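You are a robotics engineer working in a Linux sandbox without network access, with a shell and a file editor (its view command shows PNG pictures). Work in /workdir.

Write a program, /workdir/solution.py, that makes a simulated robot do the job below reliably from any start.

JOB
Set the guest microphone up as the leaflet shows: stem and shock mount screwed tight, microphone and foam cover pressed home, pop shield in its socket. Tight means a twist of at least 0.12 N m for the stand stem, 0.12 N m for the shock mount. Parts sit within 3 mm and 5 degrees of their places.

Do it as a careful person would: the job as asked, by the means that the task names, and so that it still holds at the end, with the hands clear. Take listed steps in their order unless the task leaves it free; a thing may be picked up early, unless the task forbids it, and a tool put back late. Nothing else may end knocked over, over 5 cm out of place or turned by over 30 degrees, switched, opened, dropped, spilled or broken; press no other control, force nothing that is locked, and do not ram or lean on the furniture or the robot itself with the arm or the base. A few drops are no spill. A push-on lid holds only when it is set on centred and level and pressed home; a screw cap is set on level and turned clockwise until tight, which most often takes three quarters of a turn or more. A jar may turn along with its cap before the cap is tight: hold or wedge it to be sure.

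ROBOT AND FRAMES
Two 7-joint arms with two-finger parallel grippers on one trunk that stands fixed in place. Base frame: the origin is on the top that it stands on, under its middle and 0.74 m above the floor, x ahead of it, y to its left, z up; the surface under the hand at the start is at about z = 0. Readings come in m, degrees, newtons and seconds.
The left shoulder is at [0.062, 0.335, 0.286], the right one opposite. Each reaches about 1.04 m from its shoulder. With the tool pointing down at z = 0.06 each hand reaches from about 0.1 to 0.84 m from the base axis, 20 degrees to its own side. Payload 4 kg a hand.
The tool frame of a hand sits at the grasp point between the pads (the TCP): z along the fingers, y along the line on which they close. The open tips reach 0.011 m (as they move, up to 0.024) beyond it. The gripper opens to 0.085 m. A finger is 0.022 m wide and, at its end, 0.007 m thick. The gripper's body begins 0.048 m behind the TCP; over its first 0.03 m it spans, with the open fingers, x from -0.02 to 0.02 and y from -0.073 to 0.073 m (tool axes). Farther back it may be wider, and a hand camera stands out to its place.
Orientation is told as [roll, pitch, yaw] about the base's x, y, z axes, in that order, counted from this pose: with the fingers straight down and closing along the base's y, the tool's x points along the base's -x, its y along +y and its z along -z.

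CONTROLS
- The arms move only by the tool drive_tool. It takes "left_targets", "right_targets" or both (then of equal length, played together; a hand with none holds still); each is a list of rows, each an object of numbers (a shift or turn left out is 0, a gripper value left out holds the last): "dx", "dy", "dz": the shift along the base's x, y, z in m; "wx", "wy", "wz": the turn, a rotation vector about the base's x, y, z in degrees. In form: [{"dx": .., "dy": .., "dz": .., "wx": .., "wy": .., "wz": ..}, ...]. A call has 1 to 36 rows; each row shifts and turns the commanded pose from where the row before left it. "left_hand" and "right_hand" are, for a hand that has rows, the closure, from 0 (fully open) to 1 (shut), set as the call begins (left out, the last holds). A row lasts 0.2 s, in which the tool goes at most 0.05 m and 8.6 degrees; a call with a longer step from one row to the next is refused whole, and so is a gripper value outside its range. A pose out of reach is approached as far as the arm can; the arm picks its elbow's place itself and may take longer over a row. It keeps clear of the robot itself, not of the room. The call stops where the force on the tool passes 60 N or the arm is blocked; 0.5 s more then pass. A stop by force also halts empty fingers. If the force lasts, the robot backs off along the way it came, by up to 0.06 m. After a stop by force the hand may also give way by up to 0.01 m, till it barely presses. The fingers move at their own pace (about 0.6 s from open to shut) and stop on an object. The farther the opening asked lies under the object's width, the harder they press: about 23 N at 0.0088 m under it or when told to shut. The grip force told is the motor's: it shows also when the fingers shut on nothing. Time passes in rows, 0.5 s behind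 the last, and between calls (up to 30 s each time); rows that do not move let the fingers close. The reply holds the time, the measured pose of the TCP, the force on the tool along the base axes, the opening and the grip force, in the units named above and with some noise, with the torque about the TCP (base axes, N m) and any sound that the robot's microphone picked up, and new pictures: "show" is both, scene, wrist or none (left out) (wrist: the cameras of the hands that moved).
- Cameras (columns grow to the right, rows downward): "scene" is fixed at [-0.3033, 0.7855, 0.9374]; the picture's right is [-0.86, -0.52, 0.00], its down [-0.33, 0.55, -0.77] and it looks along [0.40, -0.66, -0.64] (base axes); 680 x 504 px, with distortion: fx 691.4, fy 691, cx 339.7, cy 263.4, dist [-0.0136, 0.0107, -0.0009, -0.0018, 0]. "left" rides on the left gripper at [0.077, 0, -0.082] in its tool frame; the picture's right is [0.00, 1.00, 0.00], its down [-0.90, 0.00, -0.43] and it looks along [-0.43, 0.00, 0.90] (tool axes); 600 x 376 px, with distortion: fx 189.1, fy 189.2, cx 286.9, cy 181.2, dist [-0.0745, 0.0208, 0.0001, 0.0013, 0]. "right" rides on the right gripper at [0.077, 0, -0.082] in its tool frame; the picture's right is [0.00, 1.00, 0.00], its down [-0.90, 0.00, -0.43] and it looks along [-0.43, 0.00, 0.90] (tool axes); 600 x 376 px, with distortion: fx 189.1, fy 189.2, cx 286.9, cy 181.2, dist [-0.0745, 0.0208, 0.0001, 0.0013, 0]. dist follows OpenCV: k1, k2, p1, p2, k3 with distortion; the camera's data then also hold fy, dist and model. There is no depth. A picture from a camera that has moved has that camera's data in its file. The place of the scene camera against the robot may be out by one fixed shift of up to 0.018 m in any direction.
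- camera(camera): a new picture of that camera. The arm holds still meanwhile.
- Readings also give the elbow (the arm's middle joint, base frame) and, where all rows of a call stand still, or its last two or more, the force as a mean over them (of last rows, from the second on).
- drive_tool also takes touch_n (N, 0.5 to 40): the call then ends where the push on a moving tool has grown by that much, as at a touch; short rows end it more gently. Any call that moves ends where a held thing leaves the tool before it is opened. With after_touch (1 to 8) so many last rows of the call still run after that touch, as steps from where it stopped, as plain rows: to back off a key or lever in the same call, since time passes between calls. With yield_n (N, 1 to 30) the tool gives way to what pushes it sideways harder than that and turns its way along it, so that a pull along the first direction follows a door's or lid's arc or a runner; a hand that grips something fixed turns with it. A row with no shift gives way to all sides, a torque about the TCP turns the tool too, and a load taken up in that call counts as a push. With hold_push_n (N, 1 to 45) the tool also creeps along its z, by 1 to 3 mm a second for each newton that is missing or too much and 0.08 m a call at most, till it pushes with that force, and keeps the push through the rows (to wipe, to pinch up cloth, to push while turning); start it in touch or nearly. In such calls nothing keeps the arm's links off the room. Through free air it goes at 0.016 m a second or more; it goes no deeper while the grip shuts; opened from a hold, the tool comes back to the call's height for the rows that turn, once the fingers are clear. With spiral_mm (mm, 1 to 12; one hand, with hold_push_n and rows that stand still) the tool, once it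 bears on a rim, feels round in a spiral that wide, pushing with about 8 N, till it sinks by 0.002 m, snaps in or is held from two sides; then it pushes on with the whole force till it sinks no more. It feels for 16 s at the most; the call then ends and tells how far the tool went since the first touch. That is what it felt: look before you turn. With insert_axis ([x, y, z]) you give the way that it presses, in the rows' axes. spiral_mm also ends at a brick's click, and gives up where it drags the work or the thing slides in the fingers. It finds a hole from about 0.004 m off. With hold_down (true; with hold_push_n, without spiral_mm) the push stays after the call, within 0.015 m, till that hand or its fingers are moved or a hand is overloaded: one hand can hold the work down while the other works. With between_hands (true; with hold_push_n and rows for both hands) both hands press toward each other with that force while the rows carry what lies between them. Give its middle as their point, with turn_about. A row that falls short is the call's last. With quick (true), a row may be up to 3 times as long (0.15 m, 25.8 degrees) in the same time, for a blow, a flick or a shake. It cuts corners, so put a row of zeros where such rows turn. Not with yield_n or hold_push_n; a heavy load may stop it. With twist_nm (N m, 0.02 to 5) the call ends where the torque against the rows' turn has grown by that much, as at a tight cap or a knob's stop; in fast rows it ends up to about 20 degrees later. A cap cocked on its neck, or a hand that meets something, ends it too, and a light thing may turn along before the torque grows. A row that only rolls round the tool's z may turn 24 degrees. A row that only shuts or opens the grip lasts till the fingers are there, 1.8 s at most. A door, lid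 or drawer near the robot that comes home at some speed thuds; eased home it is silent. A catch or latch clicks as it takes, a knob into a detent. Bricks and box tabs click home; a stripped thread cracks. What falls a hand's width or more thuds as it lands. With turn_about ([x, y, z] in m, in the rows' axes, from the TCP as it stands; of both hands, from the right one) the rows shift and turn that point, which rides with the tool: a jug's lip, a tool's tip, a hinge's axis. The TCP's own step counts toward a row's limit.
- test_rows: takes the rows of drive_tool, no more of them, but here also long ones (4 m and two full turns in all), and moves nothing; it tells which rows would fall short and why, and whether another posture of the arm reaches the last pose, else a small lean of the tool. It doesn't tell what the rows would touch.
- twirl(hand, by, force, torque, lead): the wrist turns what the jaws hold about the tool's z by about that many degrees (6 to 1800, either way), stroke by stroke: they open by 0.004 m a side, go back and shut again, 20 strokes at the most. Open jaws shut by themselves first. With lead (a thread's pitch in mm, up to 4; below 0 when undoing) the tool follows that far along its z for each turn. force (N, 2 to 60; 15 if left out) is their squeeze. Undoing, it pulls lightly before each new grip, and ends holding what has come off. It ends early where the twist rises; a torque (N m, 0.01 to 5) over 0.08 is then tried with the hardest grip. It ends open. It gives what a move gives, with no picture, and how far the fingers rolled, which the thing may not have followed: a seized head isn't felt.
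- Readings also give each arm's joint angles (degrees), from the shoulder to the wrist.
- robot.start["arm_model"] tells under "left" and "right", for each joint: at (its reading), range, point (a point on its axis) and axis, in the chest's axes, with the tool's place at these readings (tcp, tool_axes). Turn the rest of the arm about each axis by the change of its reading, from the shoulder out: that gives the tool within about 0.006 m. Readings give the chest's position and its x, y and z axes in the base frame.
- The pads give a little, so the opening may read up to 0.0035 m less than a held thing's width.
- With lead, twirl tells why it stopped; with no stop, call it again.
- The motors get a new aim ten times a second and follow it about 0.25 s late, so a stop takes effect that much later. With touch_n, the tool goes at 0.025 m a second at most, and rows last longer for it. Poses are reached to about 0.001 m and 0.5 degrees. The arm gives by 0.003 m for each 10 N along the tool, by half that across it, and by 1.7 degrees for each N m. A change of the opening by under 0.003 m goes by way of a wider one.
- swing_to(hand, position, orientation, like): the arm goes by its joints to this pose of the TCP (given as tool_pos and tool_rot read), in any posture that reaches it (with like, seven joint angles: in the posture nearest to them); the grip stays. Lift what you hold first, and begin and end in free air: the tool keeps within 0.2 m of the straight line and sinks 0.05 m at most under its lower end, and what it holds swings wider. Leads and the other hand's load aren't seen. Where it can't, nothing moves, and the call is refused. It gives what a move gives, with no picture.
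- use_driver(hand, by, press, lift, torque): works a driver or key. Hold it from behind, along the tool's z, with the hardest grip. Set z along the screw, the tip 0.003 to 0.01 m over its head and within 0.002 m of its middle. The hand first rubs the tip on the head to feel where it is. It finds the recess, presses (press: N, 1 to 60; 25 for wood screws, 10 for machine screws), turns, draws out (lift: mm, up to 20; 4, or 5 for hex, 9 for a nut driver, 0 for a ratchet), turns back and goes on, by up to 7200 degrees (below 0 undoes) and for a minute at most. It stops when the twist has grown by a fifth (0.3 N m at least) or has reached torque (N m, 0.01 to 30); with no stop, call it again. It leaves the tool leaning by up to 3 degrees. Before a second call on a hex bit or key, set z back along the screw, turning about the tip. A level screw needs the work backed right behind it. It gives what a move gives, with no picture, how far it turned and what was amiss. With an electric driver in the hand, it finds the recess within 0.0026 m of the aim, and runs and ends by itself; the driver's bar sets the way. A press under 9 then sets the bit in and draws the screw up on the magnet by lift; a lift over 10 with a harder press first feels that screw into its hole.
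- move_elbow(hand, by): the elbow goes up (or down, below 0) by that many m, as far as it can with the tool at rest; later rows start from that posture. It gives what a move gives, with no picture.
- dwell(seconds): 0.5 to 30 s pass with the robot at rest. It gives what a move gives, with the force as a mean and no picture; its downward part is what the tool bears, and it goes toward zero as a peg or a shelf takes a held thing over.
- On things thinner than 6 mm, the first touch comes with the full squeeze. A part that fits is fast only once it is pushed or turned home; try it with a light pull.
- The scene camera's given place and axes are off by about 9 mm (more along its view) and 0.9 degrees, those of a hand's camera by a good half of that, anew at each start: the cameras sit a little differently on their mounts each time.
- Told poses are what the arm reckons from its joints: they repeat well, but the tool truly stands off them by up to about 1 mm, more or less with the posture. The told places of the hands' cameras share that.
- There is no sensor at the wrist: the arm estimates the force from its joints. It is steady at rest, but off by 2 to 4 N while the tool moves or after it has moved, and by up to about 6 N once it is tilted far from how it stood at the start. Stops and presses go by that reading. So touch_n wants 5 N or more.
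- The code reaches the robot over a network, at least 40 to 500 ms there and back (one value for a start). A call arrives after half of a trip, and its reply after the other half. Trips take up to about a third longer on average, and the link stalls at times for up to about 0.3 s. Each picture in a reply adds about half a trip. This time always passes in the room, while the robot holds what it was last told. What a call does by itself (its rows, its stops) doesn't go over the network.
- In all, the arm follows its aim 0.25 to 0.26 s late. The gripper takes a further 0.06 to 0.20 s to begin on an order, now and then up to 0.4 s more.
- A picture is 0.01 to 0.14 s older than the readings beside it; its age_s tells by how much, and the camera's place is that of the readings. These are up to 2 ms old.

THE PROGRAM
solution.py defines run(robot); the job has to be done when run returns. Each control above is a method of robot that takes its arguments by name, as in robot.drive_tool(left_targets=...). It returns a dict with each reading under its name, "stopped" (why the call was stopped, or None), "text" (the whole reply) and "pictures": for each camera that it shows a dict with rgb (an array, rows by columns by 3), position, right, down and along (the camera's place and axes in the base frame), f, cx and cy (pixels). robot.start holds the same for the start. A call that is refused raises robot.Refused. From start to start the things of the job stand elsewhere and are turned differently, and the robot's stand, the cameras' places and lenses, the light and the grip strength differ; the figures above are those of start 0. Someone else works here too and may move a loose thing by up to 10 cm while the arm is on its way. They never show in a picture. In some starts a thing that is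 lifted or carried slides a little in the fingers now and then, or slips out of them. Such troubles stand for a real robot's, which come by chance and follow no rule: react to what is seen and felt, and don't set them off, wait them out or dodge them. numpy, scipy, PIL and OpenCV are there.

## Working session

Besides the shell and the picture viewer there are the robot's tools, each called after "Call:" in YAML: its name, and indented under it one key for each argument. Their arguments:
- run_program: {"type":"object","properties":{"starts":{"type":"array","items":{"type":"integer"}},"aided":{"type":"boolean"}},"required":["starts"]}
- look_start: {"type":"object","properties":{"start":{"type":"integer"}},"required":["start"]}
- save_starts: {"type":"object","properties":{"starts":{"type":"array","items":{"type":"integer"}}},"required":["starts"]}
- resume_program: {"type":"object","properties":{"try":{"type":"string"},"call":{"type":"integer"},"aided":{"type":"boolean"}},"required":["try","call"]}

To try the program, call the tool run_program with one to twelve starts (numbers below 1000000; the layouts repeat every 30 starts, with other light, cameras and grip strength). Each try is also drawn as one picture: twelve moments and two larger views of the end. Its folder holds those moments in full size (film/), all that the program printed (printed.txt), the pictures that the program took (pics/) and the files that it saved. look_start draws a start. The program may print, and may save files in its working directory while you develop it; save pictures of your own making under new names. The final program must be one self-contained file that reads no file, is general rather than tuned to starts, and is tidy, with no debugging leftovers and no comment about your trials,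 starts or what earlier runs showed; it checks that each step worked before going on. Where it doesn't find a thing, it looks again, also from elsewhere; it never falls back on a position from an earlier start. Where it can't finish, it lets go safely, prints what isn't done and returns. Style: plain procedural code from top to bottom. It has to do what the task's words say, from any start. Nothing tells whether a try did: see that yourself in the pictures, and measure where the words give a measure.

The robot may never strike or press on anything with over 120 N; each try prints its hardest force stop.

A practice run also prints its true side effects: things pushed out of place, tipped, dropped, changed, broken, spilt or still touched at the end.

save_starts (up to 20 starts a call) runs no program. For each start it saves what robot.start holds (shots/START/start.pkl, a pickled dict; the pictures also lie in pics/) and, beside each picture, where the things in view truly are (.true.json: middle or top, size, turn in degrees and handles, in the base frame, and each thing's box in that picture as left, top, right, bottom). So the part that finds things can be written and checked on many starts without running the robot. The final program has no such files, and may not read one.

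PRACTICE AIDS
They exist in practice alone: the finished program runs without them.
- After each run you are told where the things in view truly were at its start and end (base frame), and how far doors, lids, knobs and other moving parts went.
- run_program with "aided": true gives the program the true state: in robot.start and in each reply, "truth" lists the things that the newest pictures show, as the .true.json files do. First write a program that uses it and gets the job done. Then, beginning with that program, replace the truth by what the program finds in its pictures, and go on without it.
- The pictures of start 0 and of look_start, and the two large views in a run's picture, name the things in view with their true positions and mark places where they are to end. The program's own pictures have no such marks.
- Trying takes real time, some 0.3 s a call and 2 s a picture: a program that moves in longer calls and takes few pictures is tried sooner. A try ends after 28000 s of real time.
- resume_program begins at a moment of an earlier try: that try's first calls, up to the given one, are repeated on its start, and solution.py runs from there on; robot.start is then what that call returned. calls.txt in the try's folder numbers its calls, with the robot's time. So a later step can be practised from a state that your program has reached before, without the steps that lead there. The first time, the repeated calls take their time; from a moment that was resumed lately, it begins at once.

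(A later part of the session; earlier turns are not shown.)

```bash
cd /workdir; cat src/44_outlines.py; sed -n 1,200p src/46_finding.py
```

```text
# ---------------------------------------------------------------- fitting outlines


@functools.cache
def pieces_of(name):
    """Convex point sets in the part's frame, each with whether it is a flat mark that shows from above."""
    pieces = [(np.vstack([ring(72) * radius + z * UP for z, radius in section]), False)
              for section in PARTS[name].sections]
    if name in ("foot", "stem"):
        pieces.append((ring(48) * 0.005 + length_of(name) * UP, True))
    if name == "stem":
        pieces.append((ring(72) * 0.011 + 0.06 * UP, True))
    if name == "foot":
        corners = np.array([[1, 1], [1, -1], [-1, -1], [-1, 1]])
        for half, levels, marked in ((SOCKET_HALF, (0.002, SOCKET_TOP), False), (SLOT_HALF, (SOCKET_TOP,), True)):
            pieces.append((np.array([[SOCKET_OUT + x, y, z] for x, y in corners * half for z in levels]), marked))
    if name == "shield":
        rim = ring(72)[:, [2, 0, 1]] * DISC_RADIUS + DISC_HEIGHT * UP
        pieces.append((np.vstack([rim + [x, 0, 0] for x in (-DISC_HALF, DISC_HALF)]), False))
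    return pieces


def outline(view, name, thing, most=200):
    """Points along the part's outline in a view (in the part's frame), and the outward normals in the picture."""
    def flatten(points):
        local = (points @ thing.axes.T + thing.base - view.place) @ view.axes
        return local[:, :2] / np.maximum(local[:, 2:], 0.01) * view.lens.focal

    loops = []
    from_above = unit(view.place - thing.base - length_of(name) * thing.axes[:, 2]) @ thing.axes[:, 2] > 0.3
    for points, marked in pieces_of(name):
        if marked and not from_above:
            continue
        order = cv2.convexHull(flatten(points).astype(np.float32), clockwise=False, returnPoints=False)[:, 0]
        loops.append((points[np.append(order, order[0])], marked))
    spacing = max(2.0, max(cv2.arcLength(flatten(loop).astype(np.float32), False) for loop, _ in loops) / most)
    kept, ahead = [], []
    for loop, marked in loops:
        lengths = np.append(0, np.cumsum(np.linalg.norm(np.diff(flatten(loop), axis=0), axis=1)))
        stations = np.linspace(0, lengths[-1], int(lengths[-1] / spacing) + 2, endpoint=False) + 0.5
        points, beyond = (np.column_stack([np.interp(stations + step, lengths, loop[:, i], period=lengths[-1])
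                                           for i in range(3)]) for step in (0, 0.2))
        shows = np.ones(len(points), bool)
        for other, _ in loops:
            if other is not loop and not marked:
                corners = flatten(other)
                inward = unit(np.diff(corners, axis=0)) @ [[0, 1], [-1, 0]]
                shows &= (flatten(points) @ inward.T - (corners[:-1] * inward).sum(axis=1)).min(axis=1) < -1.0
        kept.append(points[shows])
        ahead.append(beyond[shows])
    points, beyond = np.vstack(kept), np.vstack(ahead)
    step = pixels_of(view, thing, beyond) - pixels_of(view, thing, points)
    return points, step @ [[0, -1], [1, 0]] / (np.linalg.norm(step, axis=1, keepdims=True) + 1e-9)


def pixels_of(view, thing, points):
    return project(view, points @ thing.axes.T + thing.base)


def find_edges(view, name, thing, reach, screens):
    """For the visible outline points, the nearest clear edge across the outline within reach pixels."""
    points, normals = outline(view, name, thing)
    pixels = pixels_of(view, thing, points)
    seen = ((pixels > 4) & (pixels < np.array(view.rgb.shape[1::-1]) - 5)).all(axis=1)
    seen &= ~hidden(view.place, points @ thing.axes.T + thing.base, screens)
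    points, normals, pixels = points[seen], normals[seen], pixels[seen]
    offsets = np.arange(-reach - 1.5, reach + 1.6, 0.5)
    across = pixels[:, None] + offsets[:, None] * normals[:, None]
    along = normals[:, None, ::-1] * [1, -1]
    colours = np.mean([sample(view.smooth, across + shift * along) for shift in (-1.2, 0, 1.2)], axis=0)
    slope = np.linalg.norm(colours[:, 4:] - colours[:, :-4], axis=2)
    offsets = offsets[2:-2]
    peaks = (slope[:, 1:-1] >= slope[:, :-2]) & (slope[:, 1:-1] > slope[:, 2:])
    merit = peaks * np.sqrt(slope[:, 1:-1]) * np.exp(-0.5 * (offsets[1:-1] / reach) ** 2)
    rows, best = np.arange(len(points)), merit.argmax(axis=1) + 1
    before, peak, after = (slope[rows, best + k] for k in (-1, 0, 1))
    offset = offsets[best] + np.clip(0.25 * (before - after) / np.minimum(before - 2 * peak + after, -1e-6), -0.25, 0.25)
    weight = np.clip((peak - 4) / 14, 0, 1) * (merit.max(axis=1) > 0)
    return SimpleNamespace(points=points, normals=normals, targets=pixels + offset[:, None] * normals, weight=weight,
                           share=seen.mean())


def misfit(view, thing, edges):
    return ((pixels_of(view, thing, edges.points) - edges.targets) * edges.normals).sum(axis=1)


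def nudged(name, thing, change, frame):
    """The thing shifted, and turned about its middle, by a change given in the frame's axes."""
    turn = Rotation.from_rotvec(frame @ change[3:]).as_matrix()
    middle = middle_of(name, thing)
    return SimpleNamespace(base=middle + turn @ (thing.base - middle) + frame @ change[:3], axes=turn @ thing.axes)


def robust_solution(residuals, start):
    return least_squares(residuals, start, loss="cauchy", diff_step=None, max_nfev=12).x


def fit_outline(views, name, thing, freedom, screens, frame=np.eye(3), reaches=(6, 3, 1.5)):
    """Moves a thing until its outline lies on the edges in the views; gives it and the share that does.

    freedom tells how far it may be expected to shift (m) and turn (degrees) along the frame's axes.
    """
    freedom = np.array([*freedom[:3], *np.radians(freedom[3:])])
    change, fitted = np.zeros(6), thing
    for reach in reaches:
        found = [(view, find_edges(view, name, fitted, reach, np.vstack([view.robot, screens]))) for view in views]

        def residuals(values):
            trial = nudged(name, thing, values * freedom, frame)
            return np.concatenate([values] + [edges.weight * misfit(view, trial, edges) / (0.25 * reach + 0.2)
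                                              for view, edges in found])

        change = robust_solution(residuals, change)
        fitted = nudged(name, thing, change * freedom, frame)
    fitted.match = [float(((np.abs(misfit(view, fitted, edges)) < 1) * (edges.weight > 0.2)).sum()
                          / max(len(edges.weight), 12)) for view, edges in found]
    return fitted


def fit_camera(groups, screens, slack=0.02):
    """The correction of one hand camera that makes the foot's outline agree in all views.

    Each group is a place of the foot with the views taken while it stood there.
    """
    camera_freedom = np.array([0.004] * 3 + [np.radians(0.5)] * 3)
    foot_freedom = np.array([slack, slack, 0, 0, 0, 0.1])

    def unpack(values):
        feet = [nudged("foot", foot, values[6 * k + 6:6 * k + 12] * foot_freedom, np.eye(3)) for k, (foot, _) in enumerate(groups)]
        return [(aim_camera(view, values[:6] * camera_freedom), foot) for foot, (_, views) in zip(feet, groups) for view in views]

    values = np.zeros(6 + 6 * len(groups))
    for reach in (12, 6, 3, 1.5, 1.5):
        found = [find_edges(view, "foot", foot, reach, np.vstack([view.robot, screens])) for view, foot in unpack(values)]

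        def residuals(trial):
            return np.concatenate([trial] + [edges.weight * misfit(view, foot, edges) / (0.25 * reach + 0.2)
                                             for (view, foot), edges in zip(unpack(trial), found)])

        values = robust_solution(residuals, values)
    errors = np.concatenate([misfit(view, foot, edges)[edges.weight > 0.2] for (view, foot), edges in zip(unpack(values), found)])
    return values[:6] * camera_freedom, float(np.mean(np.abs(errors) < 0.7))
# ---------------------------------------------------------------- finding things

CELL = 0.004
SURE = {"foot": 0.55, "stem": 0.33, "mount": 0.55, "mic": 0.42, "foam": 0.6, "shield": 0.5}
SHADE_WEIGHTS = np.float32([0.7, 4, 4])
FLOOR = floor_grid((-0.3, 0.9), (-0.9, 0.9), CELL)


def unscreened(job, view, leave_out=(), leaflet=True):
    """1 where neither the robot nor a known thing shows in the view."""
    mask = view.clear.copy()
    things = dict(job.things, **({job.held.name: held_thing(job)} if job.held else {}))
    shapes = [pixels_of(view, thing, points) for name, thing in things.items() if name not in leave_out
              for points, _ in pieces_of(name)]
    if leaflet and job.leaflet:
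        shapes.append(project(view, leaflet_points(job.leaflet, *np.mgrid[-1.03:1.04:0.103, -0.02:1.03:0.052])).reshape(-1, 2))
    for pixels in shapes:
        pixels = pixels[pixels[:, 0] > -999].round().astype(np.int32)
        if len(pixels) > 2:
            cv2.fillConvexPoly(mask, cv2.convexHull(pixels), 0)
            cv2.polylines(mask, [cv2.convexHull(pixels)], True, 0, 3)
    return mask


def share_in_colour(views, masks, points, colours):
    """For each point, the share of the views seeing it in which it has one of the colours."""
    votes, seen = np.zeros(points.shape[:-1]), np.zeros(points.shape[:-1])
    for view, mask in zip(views, masks):
        pixels = project(view, points)
        shows = sample(mask, pixels)
        votes += shows * sample(np.max([likeness(view.shade, colour) for colour in colours], axis=0), pixels)
        seen += shows
    return votes / (seen + 0.1)


def patches(cells, least):
    """The cells that belong to connected patches of at least that many."""
    _, labels, stats, _ = cv2.connectedComponentsWithStats(cells.astype(np.uint8))
    return cells & (stats[labels, cv2.CC_STAT_AREA] >= least)


def map_table(job, views):
    """Sets job.table: for each cell of the floor, how far inside the table's edge it lies."""
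    bare = share_in_colour(views, [view.clear for view in views], FLOOR, ["table"]) > 0.4
    bare = cv2.morphologyEx(bare.astype(np.uint8), cv2.MORPH_OPEN, np.ones((5, 5), np.uint8)) > 0
    hull = cv2.convexHull(cv2.findNonZero(patches(bare, bare.sum() // 5).astype(np.uint8)))
    top = cv2.fillConvexPoly(np.zeros(bare.shape, np.uint8), hull, 1)
    job.table = cv2.distanceTransform(top, cv2.DIST_L2, 5) * CELL


def find_leaflet(job, views):
    """The leaning sheet, by its lower edge and the lower ends of its sides against the table."""
    across = np.concatenate([np.linspace(-0.9, 0.9, 13), np.repeat([-0.95, 0.95], 5)])
    up = np.concatenate([np.full(13, 0.03), np.tile(np.linspace(0.04, 0.36, 5), 2)])
    beside = np.where(np.arange(23) < 13, across, 1.1 * across), np.where(np.arange(23) < 13, -0.04, up)
    papers = [cv2.dilate(likeness(view.shade, "paper"), np.ones((2, 2))) * view.clear for view in views]
    tables = [likeness(view.shade, "table") * view.clear for view in views]

    def best_of(spots, yaws):
        results = []
        for yaw in yaws:
            sheet = thing_at([0, 0, 0], yaw)
            inner, outer = (spots[:, None] + leaflet_points(sheet, *probes) for probes in ((across, up), beside))
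            hits = np.sum([sample(paper, project(view, inner)) * sample(table, project(view, outer))
                           for view, paper, table in zip(views, papers, tables)], axis=0)
            scores = np.tanh(hits).mean(axis=1)
            results.append((scores.max(), yaw, spots[scores.argmax()]))
        return max(results, key=lambda result: result[0])

    papery = share_in_colour(views, [view.clear for view in views], FLOOR, ["paper"]) > 0.4
    near_paper = cv2.dilate(patches(papery, 30).astype(np.uint8), np.ones((9, 9), np.uint8)) > 0
    spots = FLOOR[::3, ::3][(near_paper & (job.table > 0.06))[::3, ::3]]
    if len(spots):
        _, yaw, spot = best_of(spots, range(-90, 91, 5))
        score, yaw, spot = best_of(spot + floor_grid((-0.03, 0.03), (-0.03, 0.03), CELL).reshape(-1, 3), yaw + np.arange(-5, 6))
        job.leaflet = thing_at(spot, yaw) if score > 0.4 else None


def map_wall(job):
    """The wall stands along the table's edge behind the leaflet."""
    top = FLOOR[job.table > 0]
    turn = cv2.minAreaRect(top[:, :2].astype(np.float32))[2]
    behind = job.leaflet.axes[:, 0] if job.leaflet else heading(0)
    back = max((heading(turn + quarter) for quarter in (0, 90, 180, 270)), key=lambda way: way @ behind)
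    middle, along = back * ((top @ back).max() + 0.1), np.cross(UP, back)
    job.wall = np.vstack([chain(middle - along + z * UP, middle + along + z * UP, 0.1) for z in np.arange(0, 0.8, 0.07)])


def map_wood(job, views):
    """Sets job.wood: for each cell, how far inside a wooden board's edge it lies."""
    wood = share_in_colour(views, [unscreened(job, view) for view in views], FLOOR + BOARD_TOP * UP, ["wood"]) > 0.4
    wood = patches(wood & (job.table > 0), 60).astype(np.uint8)
    wood = cv2.morphologyEx(wood, cv2.MORPH_CLOSE, cv2.getStructuringElement(cv2.MORPH_ELLIPSE, (15, 15)))
    job.wood = cv2.distanceTransform(wood, cv2.DIST_L2, 5) * CELL


def map_boards(job):
    """The boards as balls: their tops, pegs along their middles, and the ring and socket of the shield's block."""
    tops = [(FLOOR[::2, ::2][job.wood[::2, ::2] > inset], z) for inset, z in ((0.005, BOARD_TOP), (0.034, PEG_TOP))]
    shield = job.things.get("shield")
    if shield and stands(shield):
        ends = [shield.base + side * RING_OUT * shield.axes[:, 0] for side in (1, -1)]
        inside = [np.sum(np.linalg.norm(tops[0][0] - end, axis=1) < 0.04) for end in ends]
        tops += [(spot * [1, 1, 0] + 0.013 * ring(10), RING_TOP) for spot in (shield.base, ends[np.argmax(inside)])]
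        job.shield_front = unit(shield.base - ends[np.argmax(inside)])
    job.boards = np.vstack([np.column_stack([spots + (z - 0.006) * UP, np.full(len(spots), 0.006)]) for spots, z in tops])


def key_height(name):
    """The height on a part of the middle of its bulk."""
    return {"foot": 0.02, "mount": 0.036, "shield": DISC_HEIGHT}.get(name, length_of(name) / 2)


def thickness_of(name):
    return np.vstack(PARTS[name].sections)[:, 1].max()


def resting(name, spot, yaw, tilt, roll=0.0):
    """A part at rest, with the middle of its bulk over a spot."""
    thing = thing_at(spot, yaw, tilt, roll)
    sunk = (np.vstack(PARTS[name].sections) @ [thing.axes[2, 2], -np.sin(np.radians(tilt))]).min()
    thing.base -= key_height(name) * thing.axes[:, 2] * [1, 1, 0] + sunk * UP
    return thing


def stances(job, name, exact):
    """The ways a part can rest over the origin, each in all its headings and with the cells where it can be so.

    Only an exact search tells a part on a board from one on the table.
    """
    grounds = [(0, job.table > 0.03)]
    if exact and name != "foot":
        grounds.append((BOARD_TOP, cv2.dilate(job.wood, np.ones((17, 17), np.uint8)) > 0))
    for tilt in RESTING_TILTS[name]:
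        yaws = {"foot": range(0, 360, 6), "shield": range(0, 180, 6)}.get(name, [0])
        yaws = np.arange(0, 360, min(0.75 / length_of(name), 12)) if tilt % 180 else yaws
        for level, cells in [(BOARD_TOP + 0.001, job.wood > 0.012)] if (name, tilt) == ("shield", 0) else grounds:
            yield [resting(name, level * UP, yaw, tilt) for yaw in yaws], cells


def end_for_end(name, thing):
    """The thing, and if it lies flat, its look-alike with the ends swapped."""
    if abs(thing.axes[2, 2]) > 0.1 or name == "shield":
        return [thing]
    return [thing, SimpleNamespace(base=thing.base + 2 * key_height(name) * thing.axes[:, 2], axes=thing.axes * [1, -1, -1])]


def contrast(view, mask, name, thing, shifts):
    """For each shift of a thing: the share of its outline with its own colour inside and another outside,
    and the share that is in sight."""
    points, normals = outline(view, name, thing, most=32)
    inset = max(0.0035 * view.lens.focal[0] / np.linalg.norm(middle_of(name, thing) - view.place), 1.6)
    pixels = project(view, points @ thing.axes.T + thing.base + shifts[:, None])
    deep, inner, outer = (sample(view.shade, pixels + step * inset * normals) for step in (-2, -1, 1))
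    right = np.zeros(pixels.shape[:2])
    painted = np.zeros(len(points), bool)
    for low, high, colour in PARTS[name].paint:
        band = (points[:, 2] >= low) & (points[:, 2] <= high)
        right[:, band] = np.maximum(likeness(inner[:, band], colour), likeness(deep[:, band], colour))
        painted |= band
    steps = [np.linalg.norm((inside - outer) * SHADE_WEIGHTS, axis=2) for inside in (inner, deep)]
    edge = np.clip((steps[0] + np.minimum(steps[1], 3 * steps[0])) / 0.7 - 0.25, 0, 1)
    shows = sample(mask, pixels - inset * normals) * painted / max(painted.sum(), 1)
    return (shows * right * edge).sum(axis=1), shows.sum(axis=1)


def standing_out(views, masks, name, height):
    """For each cell, how much a blob of the part's colour and no more than its width shows at a height over it."""
    width = 2 * DISC_RADIUS if name == "shield" else 2 * thickness_of(name)
    disc = cv2.getStructuringElement(cv2.MORPH_ELLIPSE, (int(width / CELL) * 2 + 1,) * 2)
    votes, seen = np.zeros((2, *FLOOR.shape[:2]), np.float32)
    for view, mask in zip(views, masks):
        pixels = project(view, FLOOR + height * UP)
        own = np.max([likeness(view.shade, colour) for _, _, colour in PARTS[name].paint], axis=0)
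        foreign = np.clip(np.linalg.norm(view.shade * SHADE_WEIGHTS, axis=2) / 0.6 - 0.25, 0, 1)
        shows = sample(mask, pixels)
        votes += shows * cv2.morphologyEx(sample(own * foreign, pixels) * shows, cv2.MORPH_TOPHAT, disc)
        seen += shows
    return cv2.blur(votes / (seen + 0.7), (int(width / CELL / 3) * 2 + 1,) * 2)


def best_place(views, masks, name, options, allowed, near):
    """The best of the options at the allowed cells where the part's colour stands out, with its score."""
    key = options[0].base + key_height(name) * options[0].axes[:, 2]
    promise = standing_out(views, masks, name, key[2]) * allowed
    enough = max(0.5 * promise.max(), 0.08)
    if near is not None:
        promise[cells_near(near, CELL)] = 1
    best, best_score = None, 0.0
    for _ in range(8):
        row, column = np.unravel_index(promise.argmax(), promise.shape)
        if promise[row, column] < enough:
            break
        tile = np.s_[max(row - 6, 0):row + 7, max(column - 6, 0):column + 7]
        promise[tile] = 0
        middle, shifts = FLOOR[row, column], FLOOR[tile] - FLOOR[row, column]
        sights = [(view, mask) for view, mask in zip(views, masks) if sample(mask, project(view, middle + shifts + key)).mean() > 0.3]
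        for option in options:
            thing = SimpleNamespace(base=option.base + middle, axes=option.axes)
            hits, seen = np.zeros((2, *shifts.shape[:2]))
```

```bash
cd /workdir; sed -n 200,400p src/46_finding.py; cat src/50_looking.py
```

```text
            hits, seen = np.zeros((2, *shifts.shape[:2]))
            for view, mask in sights:
                hit, shows = (part.reshape(hits.shape) for part in contrast(view, mask, name, thing, shifts.reshape(-1, 3)))
                hits += (hit + cv2.dilate(hit, np.ones((3, 3)))) / 2
                seen += shows
            scores = allowed[tile] * hits / (seen + 0.3)
            if scores.max() > best_score:
                best, best_score = SimpleNamespace(base=thing.base + shifts.reshape(-1, 3)[scores.argmax()], axes=thing.axes), scores.max()
    return best, best_score


def guesses(job, views, name, near=None, ruled_out=()):
    """The best place of a part in each stance, near a point or all over the table, with their scores."""
    masks = [unscreened(job, view, [name]) for view in views]
    allowed = job.table > 0.03 if near is None else cells_near(near, 0.16)
    for spot in ruled_out:
        allowed &= ~cells_near(spot, 0.04)
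    allowed &= ~cells_taken(job, name)
    found = [best_place(views, masks, name, options, allowed & cells, near)
             for options, cells in stances(job, name, exact=near is not None) if (allowed & cells).any()]
    return [(thing, score) for thing, score in found if score > 0.25]


def cells_near(point, distance):
    return np.linalg.norm((FLOOR - point)[..., :2], axis=-1) < distance


def cells_taken(job, name):
    """The cells where the part would be inside one of the other parts; it can rest on the stand's foot."""
    taken = np.zeros(FLOOR.shape[:2], np.uint8)
    for x, y, z, radius in screens_for(job, [name, "foot", "shield"]):
        if z < 0.05:
            column, row = np.round((np.array([x, y]) - FLOOR[0, 0, :2]) / CELL).astype(int)
            cv2.circle(taken, (int(column), int(row)), round(radius / CELL) + 1, 1, -1)
    return taken > 0


def screens_for(job, leave_out):
    things = dict(job.things, **({job.held.name: held_thing(job)} if job.held else {}))
    return np.vstack([np.zeros((0, 4))] + [balls_of(name, thing) for name, thing in things.items() if name not in leave_out])


def quality_of(view, mask, name, fit):
    """From 0 to 1, how well the edges and colours in a view agree with a fitted part."""
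    hit, shows = contrast(view, mask, name, fit, np.zeros((1, 3)))
    return np.mean(fit.match) * np.sqrt(hit[0] / (shows[0] + 0.05))


def refine(job, views, name, thing, reaches=(8, 4, 2, 1.5)):
    """Fits a resting part to close views. A lying one is taken to lie flat, unless it fits much better propped up."""
    upright = abs(thing.axes[2, 2]) > 0.98
    freedoms = [(0.005, 0.005, 0, 0, 0, 8 * (not upright or name in ("foot", "shield")))]
    freedoms += [] if upright else [(0.005, 0.005, 0.006, 6, 6, 8)]
    screens, mask = screens_for(job, [name]), unscreened(job, views[-1], [name])
    fits = [fit_outline(views, name, thing, freedom, screens, reaches=reaches) for freedom in freedoms]
    for fit in fits:
        fit.quality = quality_of(views[-1], mask, name, fit)
    propped = fits[-1].quality > fits[0].quality + 0.1 and lowest(balls_of(name, fits[-1])) > -0.003
    return fits[-1] if propped else fits[0]


def slot_heading(job, view, foot):
    """The heading in which the socket's black slot shows on the foot, and how clearly."""
    yaws = np.arange(0, 360, 1.0)
    probes = np.array([[SOCKET_OUT + out + x, y, SOCKET_TOP] for out in (-0.0015, 0, 0.0015)
                       for x, y in ((0, -0.003), (0, 0.003), (-0.007, 0), (0.007, 0), (0, -0.01), (0, 0.01))])
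    points = np.array([probes @ spin(2, yaw).T for yaw in yaws]) + foot.base
    light = sample(view.shade, project(view, points))[..., 0].reshape(len(yaws), 3, 6)
    clearness = (light[..., 2:].min(axis=2) - light[..., :2].max(axis=2)).max(axis=1)
    clearness *= sample(unscreened(job, view, ["foot"]), project(view, points)).min(axis=1)
    return yaws[clearness.argmax()], clearness.max()


def fit_foot(job, view, foot):
    """Fits the foot to a close view. Its heading is read off the slot, and kept where that doesn't show."""
    fit = refine(job, [view], "foot", foot)
    yaw, clearness = slot_heading(job, view, fit)
    if clearness > 0.5:
        fit = refine(job, [view], "foot", thing_at(fit.base, yaw), reaches=(2, 1.5))
    else:
        fit.axes = foot.axes
    fit.slot_shows = clearness > 0.5
    return fit


def recognise(job, view, name, near):
    """The part as a close view shows it near a point, or None."""
    found = guesses(job, [view], name, near)
    fits = [refine(job, [view], name, variant) for thing, score in found if score > 0.6 * max(score for _, score in found)
            for variant in end_for_end(name, thing)]
    others = screens_for(job, [name, "foot"])
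    fits = [fit for fit in fits if not len(others) or room_between(balls_of(name, fit), others) > -0.012]
    best = max(fits, key=lambda fit: fit.quality, default=None)
    return best if best and best.quality > SURE[name] else None


def has_left(job, view, name):
    """Whether the view shows bare table or board where a part is supposed to be."""
    points, mask = balls_of(name, job.things[name])[:, :3], unscreened(job, view, [name])
    return share_in_colour([view], [mask], points, ["table", "wood"]).mean() > 0.25


def marks_of(view, name, thing):
    """Visible points of a part's outline and of the lines round it, with their normals in the picture and weights."""
    points, normals = outline(view, name, thing, most=400 if name == "shield" else 110)
    if name == "shield":
        telling = (points[:, 2] > 0.025) & ((points[:, 2] < 0.15) | (np.abs(normals[:, 1]) > 0.5))
        points, normals = points[telling], normals[telling]
    for z, radius in LINES[name]:
        outward = ring(max(int(radius * 2500), 20))
        line = radius * outward + z * UP
        sight = unit((view.place - thing.base) @ thing.axes - line)
        shows = sight[:, 2] > 0.3 if z > length_of(name) - 0.003 else (sight * outward).sum(axis=1) > 0.1
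        step = pixels_of(view, thing, line + 1e-4 * np.cross(UP, outward)) - pixels_of(view, thing, line)
        points, normals = np.vstack([points, line[shows]]), np.vstack([normals, unit(step[shows, ::-1] * [1, -1])])
    seen = ~hidden(view.place, points @ thing.axes.T + thing.base, view.robot)
    weights = 0.3 + normals[:, 1] ** 2 if name == "shield" else np.ones(len(points))
    return points[seen], normals[seen].astype(np.float32), weights[seen]


def fit_held(job, view, felt=False):
    """Measures in the hand's own view how its part has slid and swung between the pads.

    Where the part's depth in the fingers has just been felt, that is kept.
    """
    held, slim = job.held, job.held.name == "shield"
    frame = tool_axes(view.tool)
    tones = np.sqrt(cv2.GaussianBlur(view.rgb.astype(np.float32), (0, 0), 0.7)) @ OPPONENT_COLOURS.T
    slopes = [cv2.Sobel(tones, cv2.CV_32F, *way) for way in ((1, 0), (0, 1))]
    along = held.axes[:, 2]

    def swung(angle):
        return SimpleNamespace(base=view.tool[:3] + frame @ spin(1, angle) @ held.base, axes=frame @ spin(1, angle) @ held.axes)

    expected_weight = marks_of(view, held.name, swung(0))[2].sum()

    def best_slide(angle, slides, marks=None):
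        thing = swung(angle)
        points, normals, weights = marks or marks_of(view, held.name, thing)
        pixels = project(view, points @ thing.axes.T + thing.base + (slides @ frame.T)[:, None])
        across = sample(slopes[0], pixels) * normals[:, :1] + sample(slopes[1], pixels) * normals[:, 1:]
        strength = np.linalg.norm(uniform_filter1d(across, 3, axis=1), axis=2)
        surprise = np.log1p((slides / [0.002, 0.001, 0.008]) ** 2).sum(axis=1) + np.log1p(angle**2)
        if felt:
            surprise += ((slides @ along) / 0.0007) ** 2
        support = strength / (strength + 2) @ weights / max(weights.sum(), expected_weight, 8)
        scores = support - (0.018 if slim else 0.006) * surprise
        return scores.max(), angle, slides[scores.argmax()]

    def lattice(*spans):
        return 0.0012 * np.array(list(itertools.product(*spans)))

    step, steps = {"shield": (0.6, 25), "mount": (2.5, 24)}.get(held.name, (2.5, 8))
    fine, sideways = np.linspace(-1, 1, 7), 6 + int(upright_slant(held) > 20) * 7
    slides = lattice(range(-sideways, sideways + 1), [0], range(-16, 24))
    fits = [best_slide(k * step, slides) for k in range(-steps, steps + 1)]
    _, angle, slide = max(fits, key=lambda fit: fit[0])
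    marks = marks_of(view, held.name, swung(angle))
    for scale in (1.3, 0.45):
        fits = [best_slide(angle + k * step, slide + scale * lattice(fine, fine, fine), marks) for k in scale * fine]
        _, angle, slide = max(fits, key=lambda fit: fit[0])
    held.base, held.axes = spin(1, angle) @ held.base + slide, spin(1, angle) @ held.axes
# ---------------------------------------------------------------- looking around


def survey(job):
    """Views of the whole table from high up with both hands' cameras."""
    views = []
    for hand in sorted(SIDE, key=lambda hand: hand != job.busy):
        employ(job, hand)
        for x, y, yaw in ((0.25, 0.08, 0), (0.24, 0.3, 90), (0.18, 0.54, 180)):
            pose = np.array([x, y * SIDE[hand], 0.38, (yaw + 40 * np.sin(3 * whim(job))) * SIDE[hand], 0, 0])
            if room_at(hand, pose, hand_balls(WIDEST), obstacle_balls(job, hand)) > 0.04:
                with contextlib.suppress(Setback):
                    views.append(look_from(job, hand, [pose]))
            if views and job.table is None:
                map_room(job, views)
    if not views:
        raise Setback("the table could not be looked at")
    return views


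def map_room(job, views):
    map_table(job, views)
    find_leaflet(job, views)
    map_wall(job)


def guess_place(job, views, name, ruled_out=()):
    """Notes the likeliest place of a part in views from high up; standing is likelier than lying."""
    found = guesses(job, views, name, ruled_out=ruled_out)
    if found:
        job.things[name] = max(found, key=lambda guess: guess[1] + 0.06 * stands(guess[0]))[0]
    return bool(found)


def take_stock(job):
    """Maps the table, finds the parts roughly and calibrates both hand cameras on the stand's foot."""
    views = survey(job)
    map_room(job, views)
    map_wood(job, views)
    if not guess_place(job, views, "foot"):
        views = survey(job)
        if not guess_place(job, views, "foot"):
            raise Setback("the stand's foot was not found")
    for hand in {view.hand for view in views}:
        own = [view for view in views if view.hand == hand]
        job.corrections[hand], _ = fit_camera([(job.things["foot"], own)], np.zeros((0, 4)), slack=0.005)
    for name in ("foot", *PLAINEST_FIRST):
        guess_place(job, views, name)
    map_boards(job)
    surveyed = job.things["foot"]
    for hand in sorted(SIDE, key=lambda hand: hand != job.busy):
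        with contextlib.suppress(Setback):
            calibrate(job, hand, [(surveyed, [view for view in views if view.hand == hand])])


def calibrate(job, hand, groups):
    """Looks at the foot from several sides until one correction of the camera explains all views."""
    poses = []
    for _ in range(9):
        foot, view = find_stand(job, hand, viewpoints(job, hand, "foot", poses, above=0.05 if poses else 0.14))
        poses.append(view.tool)
        if not groups or gap(foot.base, groups[-1][0].base) > 0.012:
            groups.append((foot, []))
        groups[-1] = (foot, groups[-1][1] + [view])
        correction, agreement = fit_camera(groups, screens_for(job, ["foot"]))
        if agreement < 0.7:
            groups, poses = [], []
            continue
        job.corrections[hand] = correction
        set_stand(job, refine(job, groups[-1][1][-3:], "foot", foot))
        if len(groups[-1][1]) >= 3 and len(poses) >= 4:
            return


def seat_of(job, name):
    foot = job.things["foot"]
    out = SOCKET_OUT if name == "shield" else 0
    return SimpleNamespace(base=foot.base + out * foot.axes[:, 0] + PARTS[name].seat * UP, axes=foot.axes)


def set_stand(job, foot):
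    job.things["foot"] = foot
    for name in job.on_stand:
        job.things[name] = seat_of(job, name)


def stand_in(job, view):
    """Notes where the stand is in this view, be it where it was or nearby; tells whether it shows."""
    known = job.things["foot"]
    foot = fit_foot(job, view, known)
    if foot.quality < 0.75:
        for name in job.on_stand:
            del job.things[name]
        anew = SimpleNamespace(base=(recognise(job, view, "foot", known.base) or known).base, axes=known.axes)
        set_stand(job, anew)
        foot = max(foot, fit_foot(job, view, anew), key=lambda fit: fit.quality)
    set_stand(job, foot if foot.quality > SURE["foot"] else known)
    return foot.quality > SURE["foot"]


def find_stand(job, hand, poses):
    """Looks at the stand from the first of the poses, then from higher up and from other sides."""
    view = look_from(job, hand, poses)
    earlier = []
    while not stand_in(job, view):
        if len(earlier) == 3:
            raise Setback("the stand is not where it was")
        view = look_from(job, hand, viewpoints(job, hand, "foot", earlier, above=0.25))
        earlier.append(view.tool)
    return job.things["foot"], view


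def find_socket(job, hand):
    """Looks at the stand until the socket's slot shows: from where it should, then from one side after the other."""
    earlier = []
    for attempt in range(6):
        socket = seat_of(job, "shield").base * [1, 1, 0] + SOCKET_TOP * UP + 0.014 * ring(6)
        screens = np.vstack([balls_of(name, job.things[name]) for name in job.on_stand])
        poses = (pose for pose in viewpoints(job, hand, "foot", earlier)
                 if attempt > 1 or in_sight(pose, socket, body_of(job, hand), screens))
        with contextlib.suppress(Setback):
            foot, view = find_stand(job, hand, poses)
            if foot.slot_shows:
                return
            earlier.append(view.tool)
    raise Setback("the socket does not show")


def handiest(job, point):
    """The hands in the order in which they suit a point."""
    return sorted(SIDE, key=lambda hand: abs(gap(shoulder(hand), point) - 0.42) - 0.15 * (hand == job.busy))


def look_at(job, name, earlier=(), above=0.05):
    def look(hand):
        return look_from(job, hand, viewpoints(job, hand, name, earlier, above))
    return first_that_works(look, handiest(job, job.things[name].base))


def neighbours_of(job, name, within):
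    """The other small parts that lie loose within a distance of this one, the nearest first."""
    rooms = {other: room_between(balls_of(name, job.things[name]), balls_of(other, thing))
             for other, thing in job.things.items() if other not in (name, "foot", "shield", *job.on_stand)}
    return sorted((other for other in rooms if rooms[other] < within), key=rooms.get)


def note_neighbours(job, view, name):
    """Corrects the places of the things round a part, where a close view of it shows that they have been moved."""
    if gap(job.things["foot"].base, job.things[name].base) < 0.25 and has_left(job, view, "foot"):
        stand_in(job, view)
    for other in neighbours_of(job, name, 0.2):
        if refine(job, [view], other, job.things[other], reaches=(4, 2, 1.5)).quality < SURE[other]:
            found = recognise(job, view, other, middle_of(other, job.things[other]))
            if found and found.quality > SURE[other] + 0.15:
                job.things[other] = found


def close_look(job, name):
    """Looks for a part near its supposed place: from close by, from higher up, from another side.

    Gives the close view that shows it, or None.
    """
    earlier = []
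    for _ in range(7):
        expected = middle_of(name, job.things[name])
        try:
            view = look_at(job, name, earlier, above=(0.05, 0.22, 0.05)[len(earlier)])
        except Setback:
            break
        found = recognise(job, view, name, expected)
        if found:
            if name == "shield" and found.axes[:, 0] @ job.shield_front < -0.5:
                found.axes = found.axes * [-1, -1, 1]
            job.things[name] = found
        note_neighbours(job, view, name)
        if found and len(earlier) != 1 and gap(middle_of(name, found), expected) < 0.03:
            return view
        earlier = [] if found else earlier + [view.tool]
        if len(earlier) == 3:
            break
    return None


def locate(job, name):
    """Finds a loose part exactly: where it was, else wherever a survey shows its like. Gives the close view of it."""
    view = close_look(job, name) if name in job.things else None
    if view:
        return view
    overview, ruled_out = survey(job), []
    job.things.pop(name, None)
    for other in PLAINEST_FIRST:
        if other not in (name, "shield", *job.on_stand):
            guess_place(job, overview, other)
    while view is None:
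        if len(ruled_out) == 3 or not guess_place(job, overview, name, ruled_out):
            raise Setback(f"the {name} was not found")
        ruled_out.append(middle_of(name, job.things[name]))
        view = close_look(job, name)
    return view
```

```bash
cd /workdir; cat src/60_handling.py
```

```text
# ---------------------------------------------------------------- taking and setting down

PLAY = 0.016
SHOVE = 0.06


def grasp_of(hand, name, thing, pose, width):
    """How a part sits in the hand that shuts on it at this pose."""
    axes = tool_axes(pose)
    return SimpleNamespace(hand=hand, name=name, width=width, base=(thing.base - pose[:3]) @ axes, axes=axes.T @ thing.axes)


def pose_for(grasp, thing, turn=0.0):
    """The pose of the hand that holds its part like the thing, turned about the vertical through its lower end."""
    axes = spin(2, turn) @ thing.axes @ grasp.axes.T
    return pose_of(thing.base - axes @ grasp.base, axes)


def clearing(grasp):
    """How far the open hand must draw back along its fingers to be clear of the part."""
    balls = balls_of(grasp.name, grasp)
    between = balls[np.abs(balls[:, 0]) < 0.03]
    return tip_reach(grasp.width + PLAY) + 0.016 - lowest(between)


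def room_to_work(grasp, pose, obstacles):
    """The least room of the open hand at the pose and on its way there."""
    body = hand_balls(grasp.width + PLAY)
    if lowest(body[body[:, 2] < -0.04], pose) < 0.008:
        return -1.0
    room = 1.0
    for back in np.linspace(0, clearing(grasp), 3):
        room = min(room, room_at(grasp.hand, backed_off(pose, back), body, obstacles)) if room > 0 else room
    return room


def grip_poses(name, thing):
    """Poses with the fingers across the part and clear of what it rests on, each with the width they take.

    A lying part may be taken anywhere along its length, and with the finger tips barely below its middle.
    """
    twists = range(0, 360, 15) if name != "shield" else (90, 270) if stands(thing) else (0, 180)
    support = lowest(balls_of(name, thing))
    for height, width in [(PARTS[name].grip, PARTS[name].width)] if stands(thing) else LYING_GRIPS[name]:
        fingers = finger_corners(width, width + PLAY)
        for twist, lean in itertools.product(twists, range(-180, 180, 15)):
            axes = thing.axes @ tool_axes([0, 0, 0, twist, lean, 0])
            if axes[2, 2] < -0.4 and abs(axes[2, 1]) < 0.55:
                pose = pose_of(thing.base + height * thing.axes[:, 2], axes)
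                lift = max(support + 0.001 - lowest(fingers, pose), 0)
                if lift < tip_reach(width) - 0.004:
                    yield raised(pose, lift), width
                shallow = tip_reach(width) - 0.003 - 0.08 * width
                if not stands(thing) and lift < shallow - 0.003:
                    yield backed_off(pose, shallow), width


def whim(job):
    """A random addition to a choice's cost that grows with the setbacks, so that a failed choice is not just repeated."""
    return max(job.setbacks - 1, 0) * job.random.random()


def grasps(job, name, thing):
    """The ways to take a resting part, each with its cost."""
    options, obstacles = [], {hand: obstacle_balls(job, hand, leave_out=[name]) for hand in SIDE}
    for (pose, width), hand in itertools.product(grip_poses(name, thing), SIDE):
        grasp = grasp_of(hand, name, thing, pose, width)
        room = room_to_work(grasp, pose, obstacles[hand])
        if room > -0.003 and room_between(hand_balls(width + PLAY), balls_of(name, grasp)) > 0:
            off_grip = np.linalg.norm(grasp.base + PARTS[name].grip * grasp.axes[:, 2]) * (name != "shield")
            failures = sum(np.abs(tool_axes(pose) - tool_axes(failed)).max() < 0.3 for failed in job.failed_grips)
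            grasp.cost = (max(slant_of(pose), 4 * slant_of(pose) - 140) + 4 * abs(pose[5]) + 12 * (hand != job.busy)
                          + 1500 * max(0.02 - room, 0) + 200 * (room < 0.002) + 80 * strain(hand, pose)
                          + 1000 * min(off_grip, 0.03) - 500 * width + 60 * failures + 10 * whim(job)
                          + 0.02 * abs(wrap(pose[3] - job.aim[hand][3])) + 0.02 * abs(posture(hand, pose).joints[6]))
            options.append(grasp)
    return options


def free_spots(job, name, hands, around):
    """Bare places on the table within easy reach of the hands, the roomy and near ones first."""
    cells = FLOOR[::7, ::7][job.table[::7, ::7] > 0.08]
    for hand in hands:
        out = np.linalg.norm((cells - shoulder(hand))[:, :2], axis=1)
        cells = cells[(out > 0.28) & (out < 0.66)]
    obstacles = obstacle_balls(job, hands[0], leave_out=[name])
    low = obstacles[obstacles[:, 2] < 0.28]
    room = (cdist(cells[:, :2], low[:, :2]) - low[:, 3]).min(axis=1, initial=1)
    cost = 0.1 * np.linalg.norm((cells - around)[:, :2], axis=1) - np.minimum(room, 0.1)
    return [cells[k] for k in np.argsort(cost)[:30] if room[k] > thickness_of(name) + 0.02]


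def resting_places(job, grasp, lying, choosy=True):
    """Where the held part can be set down, standing or lying: (thing, pose) pairs.

    The choosy ask for a place where the hand lets it down all the way, and it is handy to take again.
    """
    name = grasp.name
    obstacles = {hand: obstacle_balls(job, hand, leave_out=[name]) for hand in SIDE}
    fitters = [hand for hand in SIDE if can_fit(job, top_grasp(hand, name), margin=0.008)] or [grasp.hand]
    if name == "shield":
        fitters = [OTHER[hand] for hand in fitters]
    around = job.things[name].base if name in job.things else job.aim[grasp.hand][:3]
    for fitter in sorted(fitters, key=lambda hand: hand != grasp.hand):
        for spot in free_spots(job, name, [grasp.hand, fitter], around):
            options = []
            for thing in lying_at(grasp, spot) if lying else [thing_at(spot, yaw) for yaw in range(0, 360, 20)]:
                pose, around_hand = release_pose(grasp, thing), obstacles[grasp.hand]
                room = min(room_to_work(grasp, pose, around_hand), room_between(balls_of(name, thing), around_hand))
                drop = pose[2] - pose_for(grasp, thing)[2]
                easy = drop < (0.012 if lying else 0.001) and strain(grasp.hand, pose) < 0.5
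                if room > 0.012 and (easy or not choosy):
                    options.append((min(room, 0.04) - 0.00005 * abs(wrap(pose[3] - job.aim[grasp.hand][3])), thing, pose))
            options.sort(key=lambda option: -option[0])
            handy = ((thing, pose) for _, thing, pose in options
                     if not choosy or is_handy(fitter, name, thing, obstacles[fitter]))
            yield from itertools.islice(handy, 2)


def is_handy(hand, name, thing, obstacles):
    """Whether a hand can take a resting part with ease: from above, or one that lies at a slant toward its top."""
    if stands(thing):
        height, poses = PARTS[name].grip, [(yaw, 0) for yaw in range(0, 360, 20)]
    else:
        height, lean, yaw = LYING_GRIPS[name][0][0], 45 * (name != "shield"), bearing(thing.axes[:, 2])
        poses = [(yaw, lean), (yaw + 180, -lean)]
    poses = [np.array([*(thing.base + height * thing.axes[:, 2] + 0.011 * UP), yaw, lean, 0]) for yaw, lean in poses]
    return any(room_to_work(grasp_of(hand, name, thing, pose, PARTS[name].width), pose, obstacles) > 0.02
               and strain(hand, pose) < 0.3 for pose in poses)


def release_pose(grasp, thing):
    """The pose in which the held part rests like the thing, or is as near to it as the fingers can come."""
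    pose, corners = pose_for(grasp, thing), finger_corners(grasp.width, grasp.width + PLAY)
    return raised(pose, max(-lowest(np.vstack([hand_balls(grasp.width), corners]), pose), 0))


def lying_at(grasp, spot):
    """The held part lying on a spot in all headings, rolled so that the fingers close level."""
    closing = bearing(grasp.axes[1])
    for yaw, roll in itertools.product(range(0, 360, 30), (90 - closing, 270 - closing)):
        yield resting(grasp.name, spot, yaw, 90, roll)


def top_grasp(hand, name, twist=90, lean=0):
    """The upright part held from above."""
    return grasp_of(hand, name, thing_at([0, 0, 0]), np.array([0, 0, PARTS[name].grip, twist, lean, 0]), PARTS[name].width)


def meetings(job, grasp):
    """Where the shield, held by its shaft, can be passed to the other hand: the giver's pose and the taker's grasp."""
    if grasp.width == PARTS["shield"].width:
        return
    giver, taker = grasp.hand, OTHER[grasp.hand]
    takes = (top_grasp(taker, "shield", twist, lean) for lean in (0, 15, -15, 30, -30, 45, -45) for twist in (90, 270))
    takes = [take for take in takes if can_fit(job, take, margin=0.004)][:4]
    obstacles = {hand: obstacle_balls(job, hand, leave_out=["shield"]) for hand in SIDE}
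    body = np.vstack([hand_balls(grasp.width + PLAY), balls_of("shield", grasp)])
    for z, x, y, tilt, take in itertools.product((0.24, 0.32, 0.4), (0.28, 0.22, 0.35), (0.05, -0.03, 0.13), (45, 60), takes):
        thing = thing_at([0, 0, 0], 90 * SIDE[taker], tilt, 180 * (grasp.axes[2, 0] < 0))
        thing.base = np.array([x, y * SIDE[taker], z]) - DISC_HEIGHT * thing.axes[:, 2]
        pose = pose_for(grasp, thing)
        if all(room_at(giver, backed_off(pose, back), body, obstacles[giver]) > 0.035 for back in (0, 0.04)):
            around = np.vstack([obstacles[taker], arm_at(giver, pose, grasp.width + PLAY)])
            if all(room_to_work(take, backed_off(pose_for(take, thing), back), around) > 0.02 for back in (0, 0.03)):
                yield pose, take


def upright_slant(grasp):
    """The hand's slant when its part stands upright."""
    return slant_of(pose_for(grasp, thing_at([0, 0, 0])))


def can_right(job, grasp):
    """Whether a part so held can be brought upright for a better grip: stood up, or passed to the other hand."""
    if grasp.name == "shield":
        return any(meetings(job, grasp))
    return upright_slant(grasp) < 55 and any(resting_places(job, grasp, lying=False))


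def slant_allowed(job, name):
    """The slant up to which a part is fitted as it is held: a round one is held from above, if that can be done."""
    from_above = name != "shield" and job.setbacks < 6 and any(can_fit(job, top_grasp(hand, name)) for hand in SIDE)
    return 20 if from_above else 55


def useful_grasps(job, name, times_taken):
    """Grasps with which the part can be fitted, else righted or brought nearer, else laid down handier; the best first."""
    slant = slant_allowed(job, name)
    uses = [(0, lambda grasp: upright_slant(grasp) < slant and can_fit(job, grasp, margin=0.012, either_way=False)),
            (30, lambda grasp: upright_slant(grasp) < slant and can_fit(job, grasp, margin=0.012)),
            (60, lambda grasp: upright_slant(grasp) < slant and can_fit(job, grasp, margin=0.005)),
            (100, lambda grasp: can_right(job, grasp)),
            (200 + 50 * times_taken, lambda grasp: any(resting_places(job, grasp, lying=True)))]
    verdicts = {}
    options = itertools.product(grasps(job, name, job.things[name]), uses)
    for grasp, (detour, test) in sorted(options, key=lambda option: option[0].cost + option[1][0]):
        kind = (detour, grasp.hand, *np.round([*grasp.base, *grasp.axes[:, 2], *grasp.axes[:, 0] * (name == "shield")], 2))
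        if kind not in verdicts:
            verdicts[kind] = test(grasp)
        if verdicts[kind] and np.isfinite(grasp.cost):
            grasp.cost = np.inf
            yield grasp


def shoves(job, name):
    """Ways to push a part along the table toward more room with the shut fingers, the best first: (hand, from, to)."""
    balls, body = balls_of(name, job.things[name]), hand_balls(0)
    low = balls[balls[:, 2] < lowest(balls) + 0.03]
    middle = low[:, :3].mean(axis=0) * [1, 1, 0]
    options = []
    for hand in SIDE:
        obstacles = obstacle_balls(job, hand, leave_out=[name])
        for way in map(heading, range(0, 360, 15)):
            rooms = [room_between(balls + [*(way * far), 0], obstacles) for far in np.linspace(0, SHOVE, 6)]
            if min(rooms) < min(rooms[0] - 0.003, 0.002) or job.table[cells_near(middle + SHOVE * way, CELL)].min(initial=1) < 0.07:
                continue
            behind = middle - way * (((middle - low[:, :3]) @ way + low[:, 3]).max() + 0.018)
            for turn, lean, z in itertools.product(range(0, 360, 90), (0, 30, -30), (0.003, 0.014)):
                start = np.array([*behind[:2], 0, bearing(way) + turn, lean, 0])
                start[2] = z - lowest(finger_corners(0), start)
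                end = start + [*((SHOVE + 0.007) * way), 0, 0, 0]
                poses = [raised(start, 0.06), raised(end, 0.06), *np.linspace(start, end, 3)]
                room = min(room_at(hand, pose, body, obstacles) for pose in poses)
                if room > 0 and min(room_between(leading_balls(hand, pose, body), balls) for pose in poses[::2][:2]) > 0:
                    merit = min(rooms[-1], 0.05) + 2 * min(room, 0.01) - z - 0.0002 * abs(lean) - 0.005 * whim(job)
                    options.append((merit + 0.005 * (hand == job.busy), hand, start, end))
    return [option[1:] for option in sorted(options, key=lambda option: -option[0])]


def shove(job, name):
    """Pushes a part a little way off, if it lies close to something."""
    def approach(option):
        employ(job, option[0])
        set_fingers(job, option[0], 0)
        travel(job, option[0], raised(option[1], 0.06))
        return option

    locate(job, name)
    room = room_between(balls_of(name, job.things[name]), obstacle_balls(job, job.busy, leave_out=[name]))
    if room > 0.025 or name == "shield" and stands(job.things[name]):
        return
    hand, start, end = first_that_works(approach, shoves(job, name))
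    if not drive(job, hand, straight(job.aim[hand], start, 0.005), touch_n=8)["stopped"]:
        drive(job, hand, straight(start, end, 0.005), touch_n=8)
        job.things[name].base = job.things[name].base + (job.aim[hand] - start)[:3] * [0.9, 0.9, 0]
    move(job, hand, job.aim[hand] + [*(0.05 * (start - end)[:3] + 0.06 * UP), 0, 0, 0], 0.01)
    set_fingers(job, hand, WIDEST)


def take(job, name, times_taken):
    """Finds the part, grips it after a last look from just above it, and lifts it."""
    def approach(grasp):
        employ(job, grasp.hand)
        set_fingers(job, grasp.hand, grasp.width + PLAY)
        travel(job, grasp.hand, backed_off(pose_for(grasp, job.things[name]), clearing(grasp)))
        return grasp

    close_view = locate(job, name)
    grasp = first_that_works(approach, useful_grasps(job, name, times_taken), tries=6)
    hand, view = grasp.hand, take_view(job, grasp.hand)
    thing = refine(job, [close_view] * (close_view.hand == hand) + [view], name, job.things[name], reaches=(4, 2, 1.5))
    if thing.quality > 0.7 * SURE[name]:
        job.things[name] = thing
    elif job.setbacks < 2 or has_left(job, view, name):
        raise Setback(f"the {name} is no longer where it was")
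    job.failed_grips.append(job.aim[hand])
    job.held = close_on(job, grasp, job.things[name])
    del job.things[name], job.failed_grips[-1]
    move(job, hand, raised(job.aim[hand], 0.045), 0.008)


def close_on(job, grasp, thing):
    """Feels the open hand forward round the part and shuts it; gives the grasp that came of it."""
    hand, name, pose = grasp.hand, grasp.name, pose_for(grasp, thing)
    move(job, hand, backed_off(pose, clearing(grasp)))
    reply = drive(job, hand, straight(job.aim[hand], pose, 0.005), touch_n=9)
    if reply["stopped"] and np.linalg.norm(job.aim[hand][:3] - pose[:3]) > 0.006:
        move(job, hand, backed_off(pose, clearing(grasp)))
        raise Setback(f"the fingers met something on the way to the {name}")
    if reply["stopped"]:
        move(job, hand, backed_off(job.aim[hand], 0.002))
    grasp = grasp_of(hand, name, thing, where(job, hand), grasp.width)
    if abs(set_fingers(job, hand, 0) - grasp.width) > 0.004:
        draw_back(job, grasp)
        raise Setback(f"the fingers did not get hold of the {name}")
    centre_between_fingers(grasp)
    return grasp


def centre_between_fingers(grasp):
    """The flat pads bring the part's axis into the plane between them."""
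    gripped = grasp.base - (grasp.base @ grasp.axes[:, 2]) * grasp.axes[:, 2]
    across = np.abs(grasp.axes[1]).argmax() if grasp.name == "shield" else None
    now = grasp.axes[:, across] * np.sign(grasp.axes[1, across]) if across is not None else \
        unit(np.array([0, 1, 0]) - grasp.axes[1, 2] * grasp.axes[:, 2])
    turn = Rotation.from_rotvec(np.cross(now, [0, 1, 0])).as_matrix()
    grasp.base, grasp.axes = gripped * [1, 0, 1] + turn @ (grasp.base - gripped), turn @ grasp.axes


def draw_back(job, grasp):
    """Opens the fingers and draws them back clear of the part."""
    set_fingers(job, grasp.hand, grasp.width + PLAY)
    move(job, grasp.hand, backed_off(job.aim[grasp.hand], clearing(grasp)), 0.01)


def let_go(job, thing):
    """Leaves the held part resting as the thing does."""
    grasp, job.held = job.held, None
    job.things[grasp.name] = thing
    draw_back(job, grasp)


def hand_over(job):
    """Passes the shield from the hand that holds its shaft to the other, which takes it by the disc."""
    given = job.held

    def offer(meeting):
        travel(job, given.hand, meeting[0])
        fit_held(job, take_view(job, given.hand))
        return meeting[1]

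    take = first_that_works(offer, meetings(job, given))
    job.waiting = given.hand
    try:
        employ(job, take.hand)
        set_fingers(job, take.hand, 0.045)
        offered = held_thing(job)
        travel(job, take.hand, backed_off(pose_for(take, offered), clearing(take) + 0.01), reset=False)
        seen = fit_outline([take_view(job, take.hand)], "shield", offered, (0.004, 0, 0, 0, 0, 5), np.zeros((0, 4)),
                           offered.axes, (8, 4, 2, 1.5))
        job.held = close_on(job, take, seen if seen.match[0] > 0.3 else offered)
        job.waiting = take.hand
        draw_back(job, given)
    finally:
        park(job, OTHER[job.waiting])


def set_down(job):
    """Puts the held part on a free spot: standing if the hand can, else lying."""
    grasp, hand = job.held, job.held.hand
    fit_held(job, take_view(job, hand))

    def hover(place):
        travel(job, hand, raised(place[1], 0.035))
        return place[0]

    ways = [False, True] if grasp.name != "shield" and upright_slant(grasp) < 58 else [True]
    places = (itertools.islice(resting_places(job, grasp, lying, choosy), 4) for choosy in (True, False) for lying in ways)
    thing = first_that_works(hover, itertools.chain.from_iterable(places), tries=16)
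    fit_held(job, take_view(job, hand))
    pose = release_pose(grasp, thing)
    move(job, hand, raised(pose, 0.012), 0.01)
    drive(job, hand, straight(job.aim[hand], raised(pose, -0.0012), 0.0015), touch_n=6)
    let_go(job, thing)


def fetch(job, name):
    """Ends with the part held so that it can be fitted, after setting it down and taking it anew if need be.

    Every few setbacks, the part is first given a new place to be taken from.
    """
    if job.setbacks % 4 == 3 and job.held:
        set_down(job)
    elif job.setbacks % 4 == 3:
        shove(job, name)
    for times_taken in range(6):
        if not job.held:
            take(job, name, times_taken)
        if upright_slant(job.held) < slant_allowed(job, name) and can_fit(job, job.held):
            return
        if name == "shield" and any(meetings(job, job.held)):
            hand_over(job)
        else:
            set_down(job)
    raise Setback(f"the {name} could not be taken in a way that fits")
```

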